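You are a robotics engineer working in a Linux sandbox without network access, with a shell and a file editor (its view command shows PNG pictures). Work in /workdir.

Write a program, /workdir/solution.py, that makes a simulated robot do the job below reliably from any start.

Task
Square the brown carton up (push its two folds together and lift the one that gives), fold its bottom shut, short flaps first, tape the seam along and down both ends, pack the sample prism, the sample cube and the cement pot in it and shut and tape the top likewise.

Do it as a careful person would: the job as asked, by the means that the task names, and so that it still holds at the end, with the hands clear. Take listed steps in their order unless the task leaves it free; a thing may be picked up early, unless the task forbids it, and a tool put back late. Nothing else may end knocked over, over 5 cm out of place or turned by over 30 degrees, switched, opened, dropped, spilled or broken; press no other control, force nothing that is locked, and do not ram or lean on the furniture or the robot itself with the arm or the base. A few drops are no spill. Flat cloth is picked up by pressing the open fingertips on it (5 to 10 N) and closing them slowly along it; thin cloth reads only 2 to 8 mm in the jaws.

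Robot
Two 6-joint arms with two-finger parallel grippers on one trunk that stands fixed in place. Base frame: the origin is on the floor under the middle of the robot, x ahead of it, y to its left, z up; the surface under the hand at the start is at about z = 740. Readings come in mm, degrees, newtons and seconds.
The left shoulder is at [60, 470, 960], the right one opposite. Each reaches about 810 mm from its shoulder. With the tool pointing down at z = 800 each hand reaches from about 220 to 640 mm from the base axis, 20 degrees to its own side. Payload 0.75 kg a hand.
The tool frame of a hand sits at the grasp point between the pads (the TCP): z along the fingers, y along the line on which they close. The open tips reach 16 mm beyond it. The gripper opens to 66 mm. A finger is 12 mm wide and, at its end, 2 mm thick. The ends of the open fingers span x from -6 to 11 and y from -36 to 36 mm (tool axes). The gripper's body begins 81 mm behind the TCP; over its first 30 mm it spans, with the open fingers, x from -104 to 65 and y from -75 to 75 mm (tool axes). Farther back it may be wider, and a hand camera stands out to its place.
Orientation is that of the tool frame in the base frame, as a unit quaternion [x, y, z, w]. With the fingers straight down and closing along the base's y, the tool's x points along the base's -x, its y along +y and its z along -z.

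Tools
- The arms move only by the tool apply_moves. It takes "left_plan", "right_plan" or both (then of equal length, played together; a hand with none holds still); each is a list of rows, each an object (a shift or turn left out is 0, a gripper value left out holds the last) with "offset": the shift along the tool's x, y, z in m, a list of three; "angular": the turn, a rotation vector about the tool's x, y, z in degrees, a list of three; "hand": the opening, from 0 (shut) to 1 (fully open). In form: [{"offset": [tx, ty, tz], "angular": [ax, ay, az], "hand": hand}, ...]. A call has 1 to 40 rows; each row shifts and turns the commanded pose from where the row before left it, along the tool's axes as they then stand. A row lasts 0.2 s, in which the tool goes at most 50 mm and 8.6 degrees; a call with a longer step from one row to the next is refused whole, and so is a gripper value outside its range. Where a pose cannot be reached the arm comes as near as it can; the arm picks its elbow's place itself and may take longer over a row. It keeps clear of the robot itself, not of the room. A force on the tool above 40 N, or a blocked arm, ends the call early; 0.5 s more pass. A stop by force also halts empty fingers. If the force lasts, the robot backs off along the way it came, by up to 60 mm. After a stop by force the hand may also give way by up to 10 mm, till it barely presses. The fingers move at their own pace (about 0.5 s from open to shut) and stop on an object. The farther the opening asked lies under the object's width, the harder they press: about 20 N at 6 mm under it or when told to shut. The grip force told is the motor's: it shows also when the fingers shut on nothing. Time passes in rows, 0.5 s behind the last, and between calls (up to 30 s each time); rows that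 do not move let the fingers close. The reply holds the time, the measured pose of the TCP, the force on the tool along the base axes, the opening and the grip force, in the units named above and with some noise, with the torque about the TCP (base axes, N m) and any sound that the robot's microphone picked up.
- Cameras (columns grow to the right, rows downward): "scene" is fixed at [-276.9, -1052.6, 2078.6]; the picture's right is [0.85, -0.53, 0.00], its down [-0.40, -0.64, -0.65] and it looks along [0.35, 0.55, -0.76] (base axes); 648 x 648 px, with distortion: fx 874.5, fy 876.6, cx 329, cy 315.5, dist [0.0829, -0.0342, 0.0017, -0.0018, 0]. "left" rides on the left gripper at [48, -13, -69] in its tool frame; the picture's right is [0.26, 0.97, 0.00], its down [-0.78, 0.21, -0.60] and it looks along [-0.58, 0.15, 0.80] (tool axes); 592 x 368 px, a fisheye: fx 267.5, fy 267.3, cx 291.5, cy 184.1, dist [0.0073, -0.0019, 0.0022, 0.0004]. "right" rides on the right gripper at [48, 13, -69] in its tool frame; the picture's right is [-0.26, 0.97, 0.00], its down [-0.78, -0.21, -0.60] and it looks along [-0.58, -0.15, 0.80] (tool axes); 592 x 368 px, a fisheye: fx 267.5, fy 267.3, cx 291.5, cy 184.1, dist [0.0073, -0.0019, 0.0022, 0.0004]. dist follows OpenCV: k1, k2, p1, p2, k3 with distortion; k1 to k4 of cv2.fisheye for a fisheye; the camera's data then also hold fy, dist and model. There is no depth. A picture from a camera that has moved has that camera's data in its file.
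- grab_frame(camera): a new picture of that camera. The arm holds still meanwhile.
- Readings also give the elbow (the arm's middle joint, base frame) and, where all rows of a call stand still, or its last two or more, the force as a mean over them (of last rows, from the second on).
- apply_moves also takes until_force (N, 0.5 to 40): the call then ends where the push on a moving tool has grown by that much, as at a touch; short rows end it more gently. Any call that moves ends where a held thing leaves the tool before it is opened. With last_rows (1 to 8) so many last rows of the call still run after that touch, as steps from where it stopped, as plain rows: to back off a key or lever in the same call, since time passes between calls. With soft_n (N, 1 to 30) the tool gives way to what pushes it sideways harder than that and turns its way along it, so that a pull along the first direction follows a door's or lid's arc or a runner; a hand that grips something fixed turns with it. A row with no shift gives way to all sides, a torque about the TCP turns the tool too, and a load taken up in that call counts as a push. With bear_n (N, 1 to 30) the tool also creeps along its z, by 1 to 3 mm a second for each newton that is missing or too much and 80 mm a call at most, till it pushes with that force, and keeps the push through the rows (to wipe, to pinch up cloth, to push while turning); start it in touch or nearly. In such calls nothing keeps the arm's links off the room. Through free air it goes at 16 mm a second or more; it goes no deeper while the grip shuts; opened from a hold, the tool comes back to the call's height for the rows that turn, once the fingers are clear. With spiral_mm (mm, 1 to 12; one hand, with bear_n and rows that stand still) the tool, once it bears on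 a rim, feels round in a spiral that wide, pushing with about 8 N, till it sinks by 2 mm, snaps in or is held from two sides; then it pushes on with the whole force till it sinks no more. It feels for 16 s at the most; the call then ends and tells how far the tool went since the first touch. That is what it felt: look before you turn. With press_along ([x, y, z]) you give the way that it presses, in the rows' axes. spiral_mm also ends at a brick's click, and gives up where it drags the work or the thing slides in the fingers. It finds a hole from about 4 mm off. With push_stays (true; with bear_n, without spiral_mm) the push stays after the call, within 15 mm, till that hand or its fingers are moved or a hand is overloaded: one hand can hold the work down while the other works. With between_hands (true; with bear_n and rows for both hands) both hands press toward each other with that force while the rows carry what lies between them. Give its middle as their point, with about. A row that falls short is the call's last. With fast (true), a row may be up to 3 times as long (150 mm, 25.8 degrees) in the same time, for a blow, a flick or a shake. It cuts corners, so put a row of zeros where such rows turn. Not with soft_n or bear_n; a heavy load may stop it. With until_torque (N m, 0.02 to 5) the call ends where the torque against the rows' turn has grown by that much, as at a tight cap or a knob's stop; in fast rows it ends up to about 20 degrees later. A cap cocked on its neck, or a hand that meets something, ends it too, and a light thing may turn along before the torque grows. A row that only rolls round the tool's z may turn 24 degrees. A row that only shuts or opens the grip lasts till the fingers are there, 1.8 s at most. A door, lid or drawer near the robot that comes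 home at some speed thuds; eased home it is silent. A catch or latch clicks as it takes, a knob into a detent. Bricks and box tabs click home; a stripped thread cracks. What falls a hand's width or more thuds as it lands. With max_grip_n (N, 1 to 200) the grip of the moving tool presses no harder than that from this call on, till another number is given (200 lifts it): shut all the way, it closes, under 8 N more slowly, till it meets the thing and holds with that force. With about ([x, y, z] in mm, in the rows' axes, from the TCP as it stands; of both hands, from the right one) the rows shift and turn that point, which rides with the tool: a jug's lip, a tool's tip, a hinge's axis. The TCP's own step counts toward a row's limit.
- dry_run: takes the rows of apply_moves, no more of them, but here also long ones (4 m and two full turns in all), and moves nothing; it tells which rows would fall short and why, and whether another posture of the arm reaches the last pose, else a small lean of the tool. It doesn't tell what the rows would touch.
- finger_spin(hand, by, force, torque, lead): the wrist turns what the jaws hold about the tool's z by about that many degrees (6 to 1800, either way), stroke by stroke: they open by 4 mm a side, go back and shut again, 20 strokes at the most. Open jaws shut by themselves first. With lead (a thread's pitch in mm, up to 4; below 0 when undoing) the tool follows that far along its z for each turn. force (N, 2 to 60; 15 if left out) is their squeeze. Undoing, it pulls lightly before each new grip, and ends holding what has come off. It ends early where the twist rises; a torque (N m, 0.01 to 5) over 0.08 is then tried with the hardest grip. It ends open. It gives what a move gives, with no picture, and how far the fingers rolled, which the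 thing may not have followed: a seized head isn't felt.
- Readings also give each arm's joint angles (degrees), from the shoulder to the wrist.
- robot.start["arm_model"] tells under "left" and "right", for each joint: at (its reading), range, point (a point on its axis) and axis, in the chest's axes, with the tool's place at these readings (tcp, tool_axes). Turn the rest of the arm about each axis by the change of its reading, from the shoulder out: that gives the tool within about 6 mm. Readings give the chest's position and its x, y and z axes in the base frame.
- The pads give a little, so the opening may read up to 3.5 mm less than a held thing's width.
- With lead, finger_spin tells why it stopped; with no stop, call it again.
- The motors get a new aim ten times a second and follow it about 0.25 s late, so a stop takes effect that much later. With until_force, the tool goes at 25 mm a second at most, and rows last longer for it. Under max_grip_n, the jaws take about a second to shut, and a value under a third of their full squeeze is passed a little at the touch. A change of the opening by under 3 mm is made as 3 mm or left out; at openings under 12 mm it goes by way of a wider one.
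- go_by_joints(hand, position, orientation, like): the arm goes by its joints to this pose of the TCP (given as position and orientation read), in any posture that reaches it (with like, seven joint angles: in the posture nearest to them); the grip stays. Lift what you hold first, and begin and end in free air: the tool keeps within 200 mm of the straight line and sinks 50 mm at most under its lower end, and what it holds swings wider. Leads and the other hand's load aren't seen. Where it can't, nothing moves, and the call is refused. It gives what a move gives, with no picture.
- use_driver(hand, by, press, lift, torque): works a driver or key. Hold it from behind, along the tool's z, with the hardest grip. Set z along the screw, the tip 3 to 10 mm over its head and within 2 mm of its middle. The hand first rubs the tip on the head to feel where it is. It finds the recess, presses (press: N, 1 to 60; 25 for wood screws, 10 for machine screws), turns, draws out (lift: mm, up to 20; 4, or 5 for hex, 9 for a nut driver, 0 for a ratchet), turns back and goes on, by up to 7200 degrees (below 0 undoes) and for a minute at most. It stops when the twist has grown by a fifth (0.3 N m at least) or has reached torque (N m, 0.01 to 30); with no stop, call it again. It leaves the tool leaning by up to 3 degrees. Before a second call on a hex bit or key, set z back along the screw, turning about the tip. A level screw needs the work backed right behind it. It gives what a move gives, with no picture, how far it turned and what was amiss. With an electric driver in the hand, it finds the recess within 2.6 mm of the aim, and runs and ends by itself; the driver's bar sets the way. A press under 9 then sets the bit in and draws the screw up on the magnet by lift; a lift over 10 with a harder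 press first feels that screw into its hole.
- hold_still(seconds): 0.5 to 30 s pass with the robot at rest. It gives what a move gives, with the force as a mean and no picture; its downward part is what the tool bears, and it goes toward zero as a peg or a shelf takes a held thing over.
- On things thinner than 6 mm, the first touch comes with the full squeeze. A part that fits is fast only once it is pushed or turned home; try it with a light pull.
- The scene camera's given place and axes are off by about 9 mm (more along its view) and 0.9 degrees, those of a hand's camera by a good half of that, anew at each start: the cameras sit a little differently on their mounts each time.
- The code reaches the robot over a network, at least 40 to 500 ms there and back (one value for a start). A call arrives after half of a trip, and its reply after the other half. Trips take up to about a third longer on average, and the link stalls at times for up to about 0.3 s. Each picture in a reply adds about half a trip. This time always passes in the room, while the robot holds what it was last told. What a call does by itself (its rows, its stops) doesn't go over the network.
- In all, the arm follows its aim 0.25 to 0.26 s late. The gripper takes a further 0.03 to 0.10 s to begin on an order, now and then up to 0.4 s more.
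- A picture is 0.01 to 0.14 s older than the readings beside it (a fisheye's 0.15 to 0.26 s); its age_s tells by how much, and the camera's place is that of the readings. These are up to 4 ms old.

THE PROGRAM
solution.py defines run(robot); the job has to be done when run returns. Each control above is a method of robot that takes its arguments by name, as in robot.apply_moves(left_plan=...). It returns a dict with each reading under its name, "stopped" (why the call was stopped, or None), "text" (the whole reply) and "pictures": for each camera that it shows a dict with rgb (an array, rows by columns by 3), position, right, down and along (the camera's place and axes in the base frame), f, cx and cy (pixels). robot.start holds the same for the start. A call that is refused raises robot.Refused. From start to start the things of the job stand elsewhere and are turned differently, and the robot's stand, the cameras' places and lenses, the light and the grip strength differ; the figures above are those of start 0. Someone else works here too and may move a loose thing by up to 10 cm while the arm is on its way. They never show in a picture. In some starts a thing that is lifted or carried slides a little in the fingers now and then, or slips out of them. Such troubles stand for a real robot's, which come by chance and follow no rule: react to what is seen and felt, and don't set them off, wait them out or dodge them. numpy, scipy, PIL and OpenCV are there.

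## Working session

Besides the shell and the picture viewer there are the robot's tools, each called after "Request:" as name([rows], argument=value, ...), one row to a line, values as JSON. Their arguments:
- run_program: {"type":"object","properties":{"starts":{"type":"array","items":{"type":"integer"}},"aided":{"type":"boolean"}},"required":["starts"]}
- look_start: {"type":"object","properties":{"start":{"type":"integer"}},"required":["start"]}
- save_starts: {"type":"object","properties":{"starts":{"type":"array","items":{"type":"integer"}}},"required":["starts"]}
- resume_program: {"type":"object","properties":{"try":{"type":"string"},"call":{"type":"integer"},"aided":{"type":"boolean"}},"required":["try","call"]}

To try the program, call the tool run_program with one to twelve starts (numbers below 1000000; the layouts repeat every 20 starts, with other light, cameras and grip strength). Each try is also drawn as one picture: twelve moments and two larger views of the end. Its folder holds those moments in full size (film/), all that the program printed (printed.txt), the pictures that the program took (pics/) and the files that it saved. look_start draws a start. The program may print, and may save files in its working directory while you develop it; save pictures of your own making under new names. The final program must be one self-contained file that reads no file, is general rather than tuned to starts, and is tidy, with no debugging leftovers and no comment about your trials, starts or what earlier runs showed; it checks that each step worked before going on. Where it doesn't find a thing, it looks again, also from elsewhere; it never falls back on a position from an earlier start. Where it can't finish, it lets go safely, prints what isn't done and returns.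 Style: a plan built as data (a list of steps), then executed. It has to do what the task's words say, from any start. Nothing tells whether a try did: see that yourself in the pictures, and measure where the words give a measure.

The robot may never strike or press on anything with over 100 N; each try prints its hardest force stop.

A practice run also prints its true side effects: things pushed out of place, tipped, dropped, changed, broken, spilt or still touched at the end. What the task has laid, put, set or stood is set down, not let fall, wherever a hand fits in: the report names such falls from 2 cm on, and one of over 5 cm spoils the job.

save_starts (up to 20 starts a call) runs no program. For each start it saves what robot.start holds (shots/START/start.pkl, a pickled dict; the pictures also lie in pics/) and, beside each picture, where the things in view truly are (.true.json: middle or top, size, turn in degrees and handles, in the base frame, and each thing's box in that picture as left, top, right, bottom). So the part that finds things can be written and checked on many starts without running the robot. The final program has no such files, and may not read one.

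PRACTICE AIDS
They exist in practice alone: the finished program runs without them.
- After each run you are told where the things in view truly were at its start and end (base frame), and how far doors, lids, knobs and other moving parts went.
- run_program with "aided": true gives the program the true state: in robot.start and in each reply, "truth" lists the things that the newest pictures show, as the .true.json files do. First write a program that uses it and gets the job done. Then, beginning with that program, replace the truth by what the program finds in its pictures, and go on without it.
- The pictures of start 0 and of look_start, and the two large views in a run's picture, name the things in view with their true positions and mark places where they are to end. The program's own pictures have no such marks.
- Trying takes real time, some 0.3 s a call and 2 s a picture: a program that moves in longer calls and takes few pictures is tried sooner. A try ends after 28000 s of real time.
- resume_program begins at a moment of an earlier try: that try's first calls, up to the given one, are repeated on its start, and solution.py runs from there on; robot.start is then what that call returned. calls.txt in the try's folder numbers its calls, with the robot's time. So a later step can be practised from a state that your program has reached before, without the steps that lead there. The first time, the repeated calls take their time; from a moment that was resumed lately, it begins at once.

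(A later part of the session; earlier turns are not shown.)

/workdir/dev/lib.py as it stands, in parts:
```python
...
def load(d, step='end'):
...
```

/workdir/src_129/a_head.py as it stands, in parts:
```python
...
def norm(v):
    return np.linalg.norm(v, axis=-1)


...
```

View /workdir/tmp/s.png

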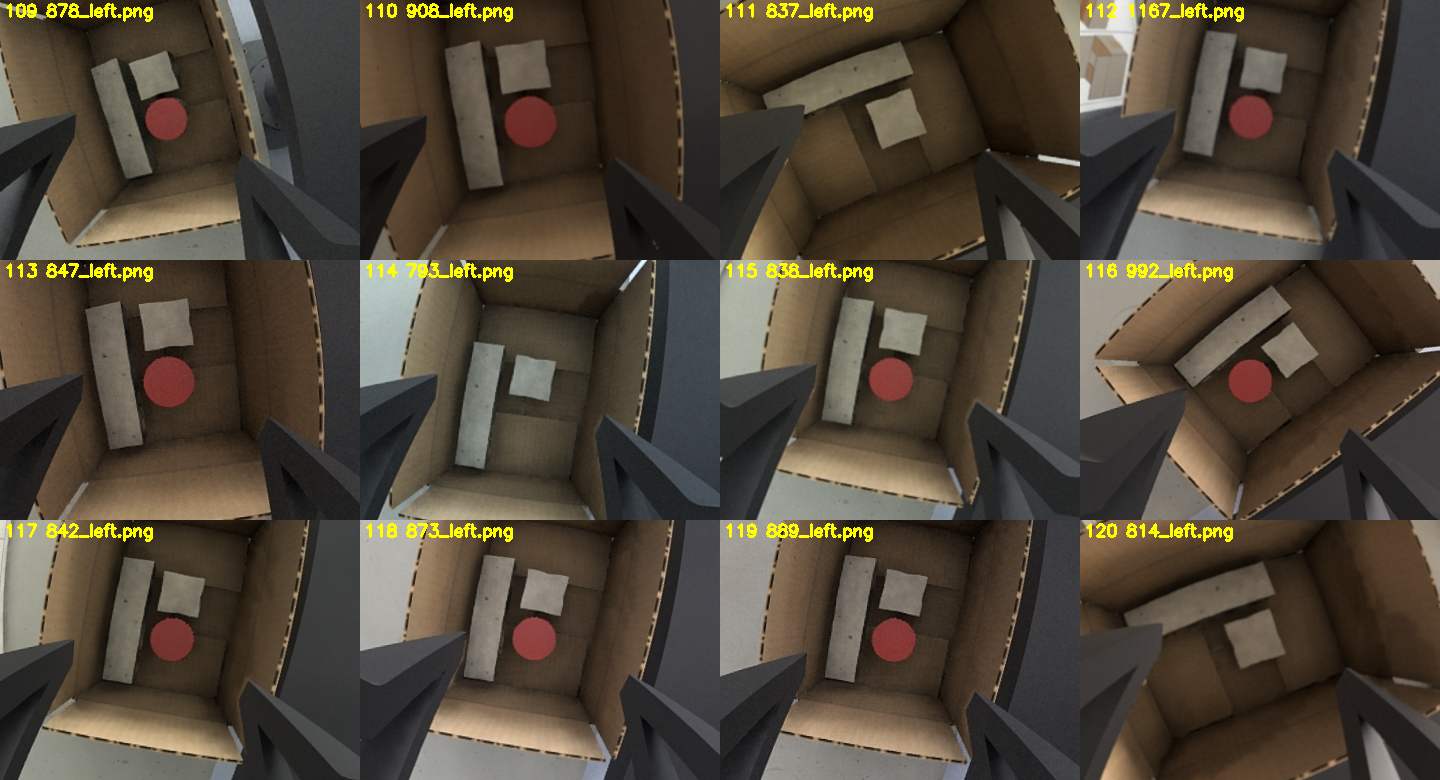

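```bash
cd /workdir && python3 - <<'E'
import glob,os,cv2,json,numpy as np
num=lambda f:int(os.path.basename(f).split('_')[0])
ims=[]
def add(f,t):
    im=cv2.imread(f)[0:260,120:480].copy(); cv2.putText(im,t+' '+os.path.basename(f),(4,16),0,.55,(0,255,255),2); ims.append(im)
for s,n in ((111,837),(114,793),(120,814)):
    files=[f for f in sorted(glob.glob(f'runs/129_start{s}/pics/*left.png'),key=num) if n<num(f)<n+110]
    P=[np.array(json.load(open(f[:-4]+'.json'))['position']) for f in files]
    c=[f for f,p in zip(files,P) if abs(p[0]-330)<130 and abs(p[1]+80)<115 and p[2]>1000]
    add(c[-1],str(s))
files=sorted(glob.glob('runs/129_start113/pics/*.png'),key=num)
J={f:np.array(json.load(open(f[:-4]+'.json'))['position']) for f in files if 'right' in f}
last=J[[f for f in files if 'right' in f][-1]]
c=[f for f,p in J.items() if np.linalg.norm(p-last)<25 and num(f)>900]; print([num(f) for f in c])
i=files.index(c[0])
for f in files[i-3:i+1]: add(f,'113') if 'scene' not in f else None
while len(ims)%3: ims.append(0*ims[0])
cv2.imwrite('tmp/s.png',np.vstack([np.hstack(ims[i:i+3]) for i in range(0,len(ims),3)]))
E
```

```text
[1161, 1398]
```

View /workdir/tmp/s.png

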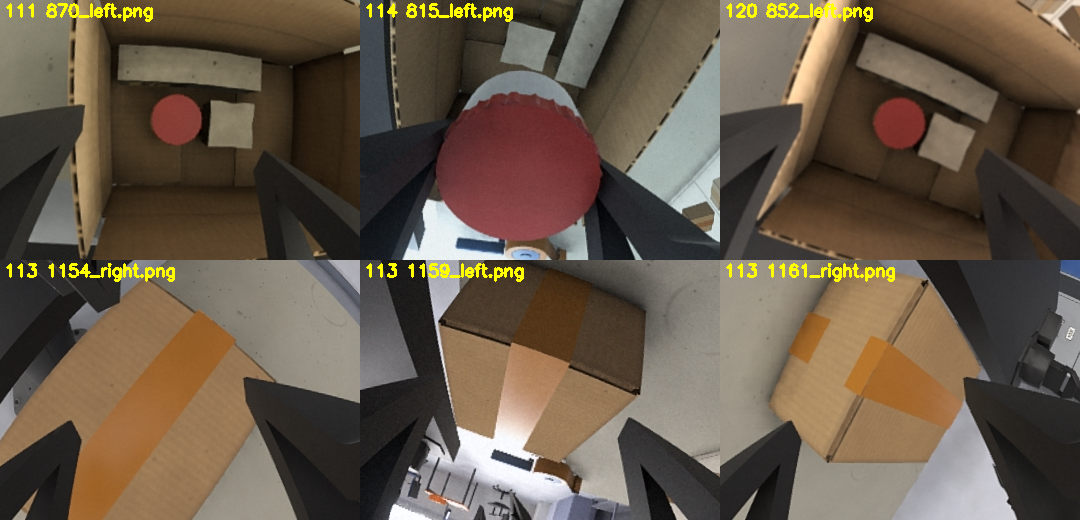

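```bash
cd /workdir && python3 - <<'E'
import glob,os,cv2,json,numpy as np
num=lambda f:int(os.path.basename(f).split('_')[0])
files=[f for f in sorted(glob.glob('runs/129_start114/pics/*left.png'),key=num) if 815<num(f)][:2]
cv2.imwrite('tmp/s.png',np.hstack([cv2.imread(f)[0:260,120:480] for f in files])); print(files)
E
dev/build
```

```text
['runs/129_start114/pics/829_left.png', 'runs/129_start114/pics/840_left.png']
```

View /workdir/tmp/s.png

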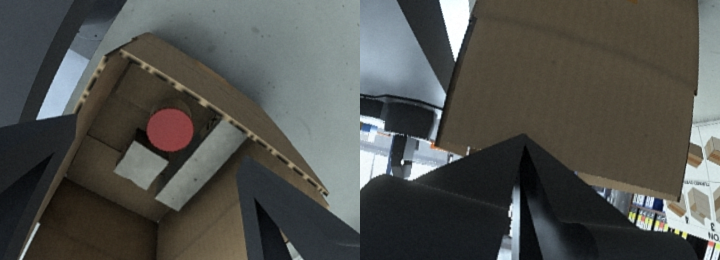

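Request:
run_program(starts=[113], aided=true)

```text
start 113: the program ran to its end; ended at 1757 s after 1117 calls; force stops 0; side effects: none; picture: runs/130_start113/film.png
truly, at the start (base frame, mm): brown carton middle [447.0, -94.0, 742.0], turned -108.0 degrees; sample prism middle [496.0, 125.0, 760.0], turned -152.0 degrees; brown carton inside top [399.0, -79.0, 828.0], turned -108.0 degrees; sample cube middle [267.0, 158.0, 765.0], turned -87.0 degrees; cement pot middle [379.0, 236.0, 763.0], turned 70.0 degrees; brown carton front bottom flap middle [353.0, -64.0, 742.0], turned to 0.0 degrees (shut 90.0, open 0.0); brown carton left bottom flap middle [367.0, -32.0, 749.0], turned to 0.0 degrees (shut 90.0, open 0.0); brown carton back bottom flap middle [300.0, -226.0, 752.0], turned to 0.0 degrees (shut 90.0, open 0.0); brown carton left wall middle [458.0, -61.0, 749.0], turned to 2.0 degrees (shut 90.0, open 0.0); brown carton back wall middle [394.0, -256.0, 752.0], turned to 178.0 degrees (shut 90.0, open 0.0); brown carton left top flap middle [548.0, -90.0, 749.0], turned to 0.0 degrees (shut 90.0, open 0.0); brown carton front top flap middle [541.0, -125.0, 742.0], turned to 0.0 degrees (shut 90.0, open 0.0); brown carton back top flap middle [488.0, -286.0, 752.0], turned to 0.0 degrees (shut 90.0, open 0.0)
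truly, at the end (base frame, mm): brown carton middle [409.0, -84.0, 797.0], turned -93.0 degrees; blue tape gun middle [435.0, -575.0, 769.0], turned 2.0 degrees; brown carton right top flap middle [317.0, -160.0, 849.0], turned to 90.4 degrees (shut 90.0, open 0.0)
truly, parts that move: brown carton front bottom flap turns from 90 (shut) to 0 (open) degrees: 0 at the start, 0 to 90.4 on the way, 90 at the end; brown carton left bottom flap turns from 90 (shut) to 0 (open) degrees: 0 at the start, 0 to 159 on the way, 89.8 at the end; brown carton back bottom flap turns from 90 (shut) to 0 (open) degrees: 0 at the start, 0 to 90.5 on the way, 90 at the end; brown carton left wall turns from 90 (shut) to 0 (open) degrees: 2 at the start, 2 to 134.2 on the way, 89 at the end; brown carton back wall turns from 90 (shut) to 0 (open) degrees: 178 at the start, 45.8 to 178 on the way, 91 at the end; brown carton left top flap turns from 90 (shut) to 0 (open) degrees: 0 at the start, 0 to 113.5 on the way, 90 at the end; brown carton front top flap turns from 90 (shut) to 0 (open) degrees: 0 at the start, 0 to 90.9 on the way, 90.1 at the end; brown carton back top flap turns from 90 (shut) to 0 (open) degrees: 0 at the start, -1.7 to 90.3 on the way, 90.3 at the end
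```

```bash
cd /workdir && cp final_129.py solution.py; L=runs/130_start113/log.txt; grep "agreement" $L | grep -o "\[[^]]*\] *$" | tr -s ' '; python3 dev/glance.py 130; awk '/===== tape/{p=1;print} /===== gun back/{p=0} p && (/ carton /|| /roll \((1[2-9][0-9]|135.5)/)' $L | tr -s ' ' | cut -c1-190
```

```text
[-4.67 -1.76 -2.83 0.29 -1.08 -0.56 -8.28 8.9 0.21]
130:113b moved [0 -1] pre [-3 3] post [-1 -1] 0 (124,.97) |134,46,-6 |133,29,-6
130:113t moved [0 -1] pre [-2 3] post [-3 0] 0 (87,.94) |131,44,-6 |135,27,-6
[479] ===== tape bottom clock 775 cpu 54
[560] carton bottom up [ 331.13 -131.47] -91.83 shear 88.0 [90 90 90 90] (18, 'l', 124, 0.97) front wall [ 245. -126. 882.] | true cent [246.0, -125.0, 881.0] yaw -92.0 tilt 90 88.9 90 95 90
[596] roll (120, 72, -35, 0, 0, -1.5) sw 17.7/17.9 rk -1.6 at [120. -1. 70.] pitch -35 true [114. 2. 72.] [] cent [247.0, -125.0, 881.0] yaw -92.0 tilt 90 90 90
[600] roll (139, 68, -35) sw 17.4/17.5 rk -1.9 at [140. 0. 69.] pitch -35 true [132. 5. 69.] [] cent [247.0, -125.0, 881.0] yaw -92.0 tilt 90 90 90
[604] roll (141, 48, -35) sw 17.0/17.3 rk -1.7 at [137. 4. 48.] pitch -35 true [135. 6. 49.] [] cent [247.0, -125.0, 881.0] yaw -92.0 tilt 90 90 90
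[608] roll (135.5, 46, -35, -2.5, 0, -3.5, -2) sw 16.1/16.3 rk -4.4 at [134. 1. 43.] pitch -36 true [135. 3. 44.] [] cent [247.0, -125.0, 881.0] yaw -92.0 tilt 90 90 90
[612] roll (135.5, 46, -35, -4.5, 0, -6, -4) sw 15.4/15.8 rk -6.5 at [134. -4. 46.] pitch -35 true [135. -3. 47.] ['rip'] cent [247.0, -125.0, 881.0] yaw -92.0 tilt 90 90 90
[616] roll (135.5, 36, -35, -5.5, 0, -6.3, -4) sw 15.4/15.7 rk -6.5 at [134. -4. 40.] pitch -35 true [134. -3. 41.] [] cent [247.0, -125.0, 881.0] yaw -92.0 tilt 90 90 90
[620] roll (135.5, 26, -35, -5.5, 0, -6.3, -4) sw 15.3/15.1 rk -6.5 at [133. -2. 29.] pitch -35 true [134. 1. 30.] ['rip'] cent [247.0, -125.0, 881.0] yaw -92.0 tilt 90 90 90
[624] roll (135.5, 15, -35, -5.5, 0, -6.3, -4) sw 15.4/15.3 rk -6.5 at [134. -1. 19.] pitch -35 true [134. 1. 20.] ['rip'] cent [247.0, -125.0, 881.0] yaw -92.0 tilt 90 90 90
[628] roll (135.5, 4, -35, -5.5, 0, -6.3, -4) sw 14.8/15.4 rk -6.6 at [132. 2. 7.] pitch -35 true [134. 2. 9.] ['rip'] cent [247.0, -125.0, 881.0] yaw -92.0 tilt 90 90 90
[632] roll (135.5, 4, -42, -3.2, 0, -6.3, -4) sw 15.1/15.2 rk -6.5 at [132. -4. 7.] pitch -42 true [134. -2. 10.] ['rip'] cent [247.0, -125.0, 881.0] yaw -92.0 tilt 90 90 90
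[636] roll (135.5, 4, -50, -3.2, 0, -6.3, -4) sw 15.3/15.7 rk -6.5 at [135. -4. 6.] pitch -50 true [134. -4. 9.] ['rip', 'snap'] cent [247.0, -125.0, 881.0] yaw -92.0 tilt 90 90 90
[640] roll (135.5, 4, -57, -3.2, 0, -6.3, -4) sw 15.0/15.4 rk -6.6 at [138. -1. 4.] pitch -57 true [139. -0. 7.] ['rip', 'snap'] cent [248.0, -125.0, 881.0] yaw -92.0 tilt 90 90 90
[644] roll (170, 2, -50) sw 15.3/15.6 rk -6.5 at [169. -2. 4.] pitch -50 true [169. -1. 6.] ['rip', 'snap'] cent [248.0, -125.0, 881.0] yaw -92.0 tilt 90 90 89
[928] ===== tape top clock 1479 cpu 97
[1005] carton upright [318.56 -83.27] -92.76 shear 92.0 [90 90 90 90] (18, 'l', 87, 0.94) front wall [405. -84. 798.] | true cent [408.0, -84.0, 797.0] yaw -93.0 tilt 90 89.1 90 90 90 90
[1041] roll (120, 72, -35, 0, 0, -1.5) sw 18.0/18.1 rk -1.0 at [120. -0. 73.] pitch -35 true [118. 2. 72.] [] cent [408.0, -84.0, 797.0] yaw -93.0 tilt 90 90 90
[1045] roll (139, 68, -35) sw 18.0/17.6 rk -1.2 at [143. -1. 69.] pitch -35 true [138. 3. 69.] [] cent [408.0, -84.0, 797.0] yaw -93.0 tilt 90 90 90
[1049] roll (141, 48, -35) sw 17.9/18.1 rk -0.8 at [138. 1. 47.] pitch -35 true [139. 3. 48.] [] cent [408.0, -84.0, 797.0] yaw -93.0 tilt 90 90 90
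[1053] roll (135.5, 46, -35, -2.5, 0, -3.5, -2) sw 17.5/17.7 rk -3.2 at [134. -1. 47.] pitch -35 true [136. 1. 48.] [] cent [408.0, -84.0, 797.0] yaw -93.0 tilt 90 90 90
[1057] roll (135.5, 46, -35, -4.5, 0, -6, -4) sw 15.9/16.3 rk -6.3 at [131. -1. 44.] pitch -35 true [136. -0. 47.] [] cent [408.0, -84.0, 797.0] yaw -93.0 tilt 90 90 90
[1061] roll (135.5, 36, -35, -5.5, 0, -6.3, -4) sw 16.3/16.1 rk -6.3 at [134. -8. 44.] pitch -34 true [134. -5. 45.] [] cent [408.0, -84.0, 797.0] yaw -93.0 tilt 90 90 90
[1065] roll (135.5, 26, -35, -5.5, 0, -6.3, -4) sw 16.1/16.2 rk -6.4 at [135. -3. 27.] pitch -35 true [134. -0. 27.] ['rip'] cent [408.0, -84.0, 797.0] yaw -93.0 tilt 90 90 90
[1069] roll (135.5, 15, -35, -5.5, 0, -6.3, -4) sw 16.1/15.9 rk -6.4 at [135. -3. 15.] pitch -35 true [136. -0. 16.] ['rip'] cent [408.0, -84.0, 797.0] yaw -93.0 tilt 90 90 90
[1073] roll (135.5, 4, -35, -5.5, 0, -6.3, -4) sw 16.0/15.9 rk -6.5 at [135. -5. 4.] pitch -35 true [134. -1. 5.] ['rip'] cent [408.0, -84.0, 797.0] yaw -93.0 tilt 90 90 90
[1077] roll (135.5, 4, -42, -3.2, 0, -6.3, -4) sw 16.0/16.4 rk -6.5 at [135. -3. 3.] pitch -42 true [135. -2. 6.] ['rip'] cent [408.0, -84.0, 797.0] yaw -93.0 tilt 90 90 90
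[1081] roll (135.5, 4, -50, -3.2, 0, -6.3, -4) sw 16.1/16.1 rk -6.5 at [136. -3. 5.] pitch -50 true [137. -1. 7.] ['rip', 'snap'] cent [408.0, -84.0, 797.0] yaw -93.0 tilt 90 90 90
[1085] roll (135.5, 4, -57, -3.2, 0, -6.3, -4) sw 16.3/16.2 rk -6.5 at [140. -1. 5.] pitch -58 true [139. 2. 7.] ['rip', 'snap'] cent [409.0, -84.0, 797.0] yaw -93.0 tilt 90 90 90
[1089] roll (170, 2, -50) sw 15.8/16.5 rk -6.3 at [172. 3. 1.] pitch -50 true [172. 3. 3.] ['rip', 'snap'] cent [409.0, -84.0, 797.0] yaw -93.0 tilt 90 90 90
```

```bash
cd /workdir && dev/build final && cmp solution.py final_129.py && echo same; sed -n 1,24p solution.py; grep -n -i "open(\|pickle\|truth\|debug\|todo\|trial\|start [0-9]\|earlier run\|imwrite" solution.py | cut -c1-140; grep -c "print(" solution.py; wc -l solution.py
```

```text
same
"""Erects a carton, tapes its bottom, packs three goods in it, then shuts and tapes its top.

The job is the list PLAN at the end of this file; run() works through it. Lengths are in mm,
angles in degrees, forces in N; a pose is a 4 x 4 matrix, in the base frame unless said otherwise.
"""
import itertools
from collections import Counter, namedtuple
from contextlib import suppress
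from copy import copy
from functools import lru_cache

import cv2
import numpy as np
from scipy import ndimage
from scipy.spatial.transform import Rotation

TABLE = 740.0
X, Y, Z = np.eye(3)
NONE = np.zeros(3)


class Trouble(Exception):
    """A step did not go as meant."""

994:    def shows_open(self, views, gun):
1793:    if job.carton.upper[[NEAR, FAR]].min() > 70 or was_shut and not shut.shows_open(views, job.gun):
2135:    if tip[2] > TOP + 7 or job.carton.shows_open(views, job.gun):
2519:    if job.carton.shows_open(views, job.gun):
8
2675 solution.py
```

Request:
run_program(starts=[123])

```text
start 123: the program ran to its end; ended at 1671 s after 1271 calls; force stops 0; side effects: none; picture: runs/131_start123/film.png
truly, at the start (base frame, mm): brown carton middle [285.0, -77.0, 742.0], turned -86.0 degrees; sample prism middle [542.0, 85.0, 760.0], turned -36.0 degrees; brown carton inside top [236.0, -81.0, 828.0], turned -86.0 degrees; sample cube middle [298.0, 110.0, 765.0], turned -45.0 degrees; cement pot middle [366.0, 203.0, 763.0], turned 167.0 degrees; brown carton left top flap middle [378.0, -36.0, 749.0], turned to 0.0 degrees (shut 90.0, open 0.0); brown carton left wall middle [283.0, -42.0, 749.0], turned to 2.0 degrees (shut 90.0, open 0.0); brown carton left bottom flap middle [188.0, -49.0, 749.0], turned to 0.0 degrees (shut 90.0, open 0.0); brown carton front bottom flap middle [187.0, -84.0, 742.0], turned to 0.0 degrees (shut 90.0, open 0.0); brown carton back wall middle [296.0, -247.0, 752.0], turned to 178.0 degrees (shut 90.0, open 0.0); brown carton front top flap middle [384.0, -71.0, 742.0], turned to 0.0 degrees (shut 90.0, open 0.0); brown carton back bottom flap middle [198.0, -253.0, 752.0], turned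 to 0.0 degrees (shut 90.0, open 0.0); brown carton back top flap middle [395.0, -240.0, 752.0], turned to 0.0 degrees (shut 90.0, open 0.0); brown carton right wall middle [299.0, -282.0, 745.0], turned to 2.0 degrees (shut 90.0, open 0.0); brown carton right bottom flap middle [204.0, -288.0, 745.0], turned to -0.0 degrees (shut 90.0, open 0.0); brown carton right top flap middle [393.0, -276.0, 745.0], turned to -0.0 degrees (shut 90.0, open 0.0)
truly, at the end (base frame, mm): brown carton middle [397.0, -75.0, 797.0], turned -93.0 degrees; blue tape gun middle [443.0, -564.0, 769.0], turned 16.0 degrees; brown carton right top flap middle [305.0, -153.0, 849.0], turned to 90.0 degrees (shut 90.0, open 0.0)
truly, parts that move: brown carton left top flap turns from 90 (shut) to 0 (open) degrees: 0 at the start, 0 to 110.8 on the way, 90 at the end; brown carton left wall turns from 90 (shut) to 0 (open) degrees: 2 at the start, 2 to 133.5 on the way, 87.7 at the end; brown carton left bottom flap turns from 90 (shut) to 0 (open) degrees: 0 at the start, 0 to 160.2 on the way, 89.7 at the end; brown carton front bottom flap turns from 90 (shut) to 0 (open) degrees: 0 at the start, 0 to 90.3 on the way, 90 at the end; brown carton back wall turns from 90 (shut) to 0 (open) degrees: 178 at the start, 46.5 to 178 on the way, 92.3 at the end; brown carton front top flap turns from 90 (shut) to 0 (open) degrees: 0 at the start, -0.4 to 90.8 on the way, 90.1 at the end; brown carton back bottom flap turns from 90 (shut) to 0 (open) degrees: 0 at the start, 0 to 90.3 on the way, 90 at the end; brown carton back top flap turns from 90 (shut) to 0 (open) degrees: 0 at the start, -1.7 to 90.3 on the way, 90.3 at the end
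make room: the cement pot is not where it was
```

```bash
cd /workdir && python3 - <<'E'
import glob,os,cv2,json,numpy as np
num=lambda f:int(os.path.basename(f).split('_')[0])
files=sorted(glob.glob('runs/131_start123/pics/*.png'),key=num)
P={f:np.array(json.load(open(f[:-4]+'.json'))['position']) for f in files if 'scene' not in f}
inside=[f for f,p in P.items() if 'left' in f and abs(p[0]-330)<110 and abs(p[1]+80)<115 and p[2]>1000][-1]
pick=[inside]+[[f for f in files if c in os.path.basename(f)][-1] for c in ('left','right')]
cv2.imwrite('tmp/s.png',np.hstack([cv2.imread(f)[0:260,120:480] for f in pick])); print(pick)
E
cmp solution.py final_129.py && echo "solution.py is the tried file"; grep -n "print(" solution.py | grep -v footprint
```

```text
['runs/131_start123/pics/992_left.png', 'runs/131_start123/pics/1308_left.png', 'runs/131_start123/pics/1310_right.png']
solution.py is the tried file
2666:            print(f"{step.name}: {trouble}")
2675:        print("not done:", "; ".join(names[done:]))
```

View /workdir/tmp/s.png

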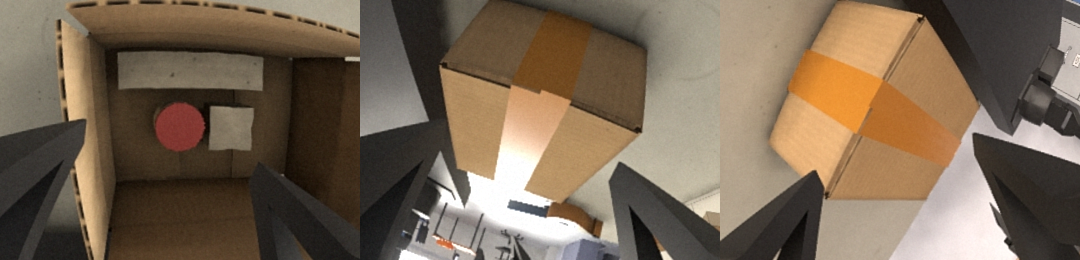

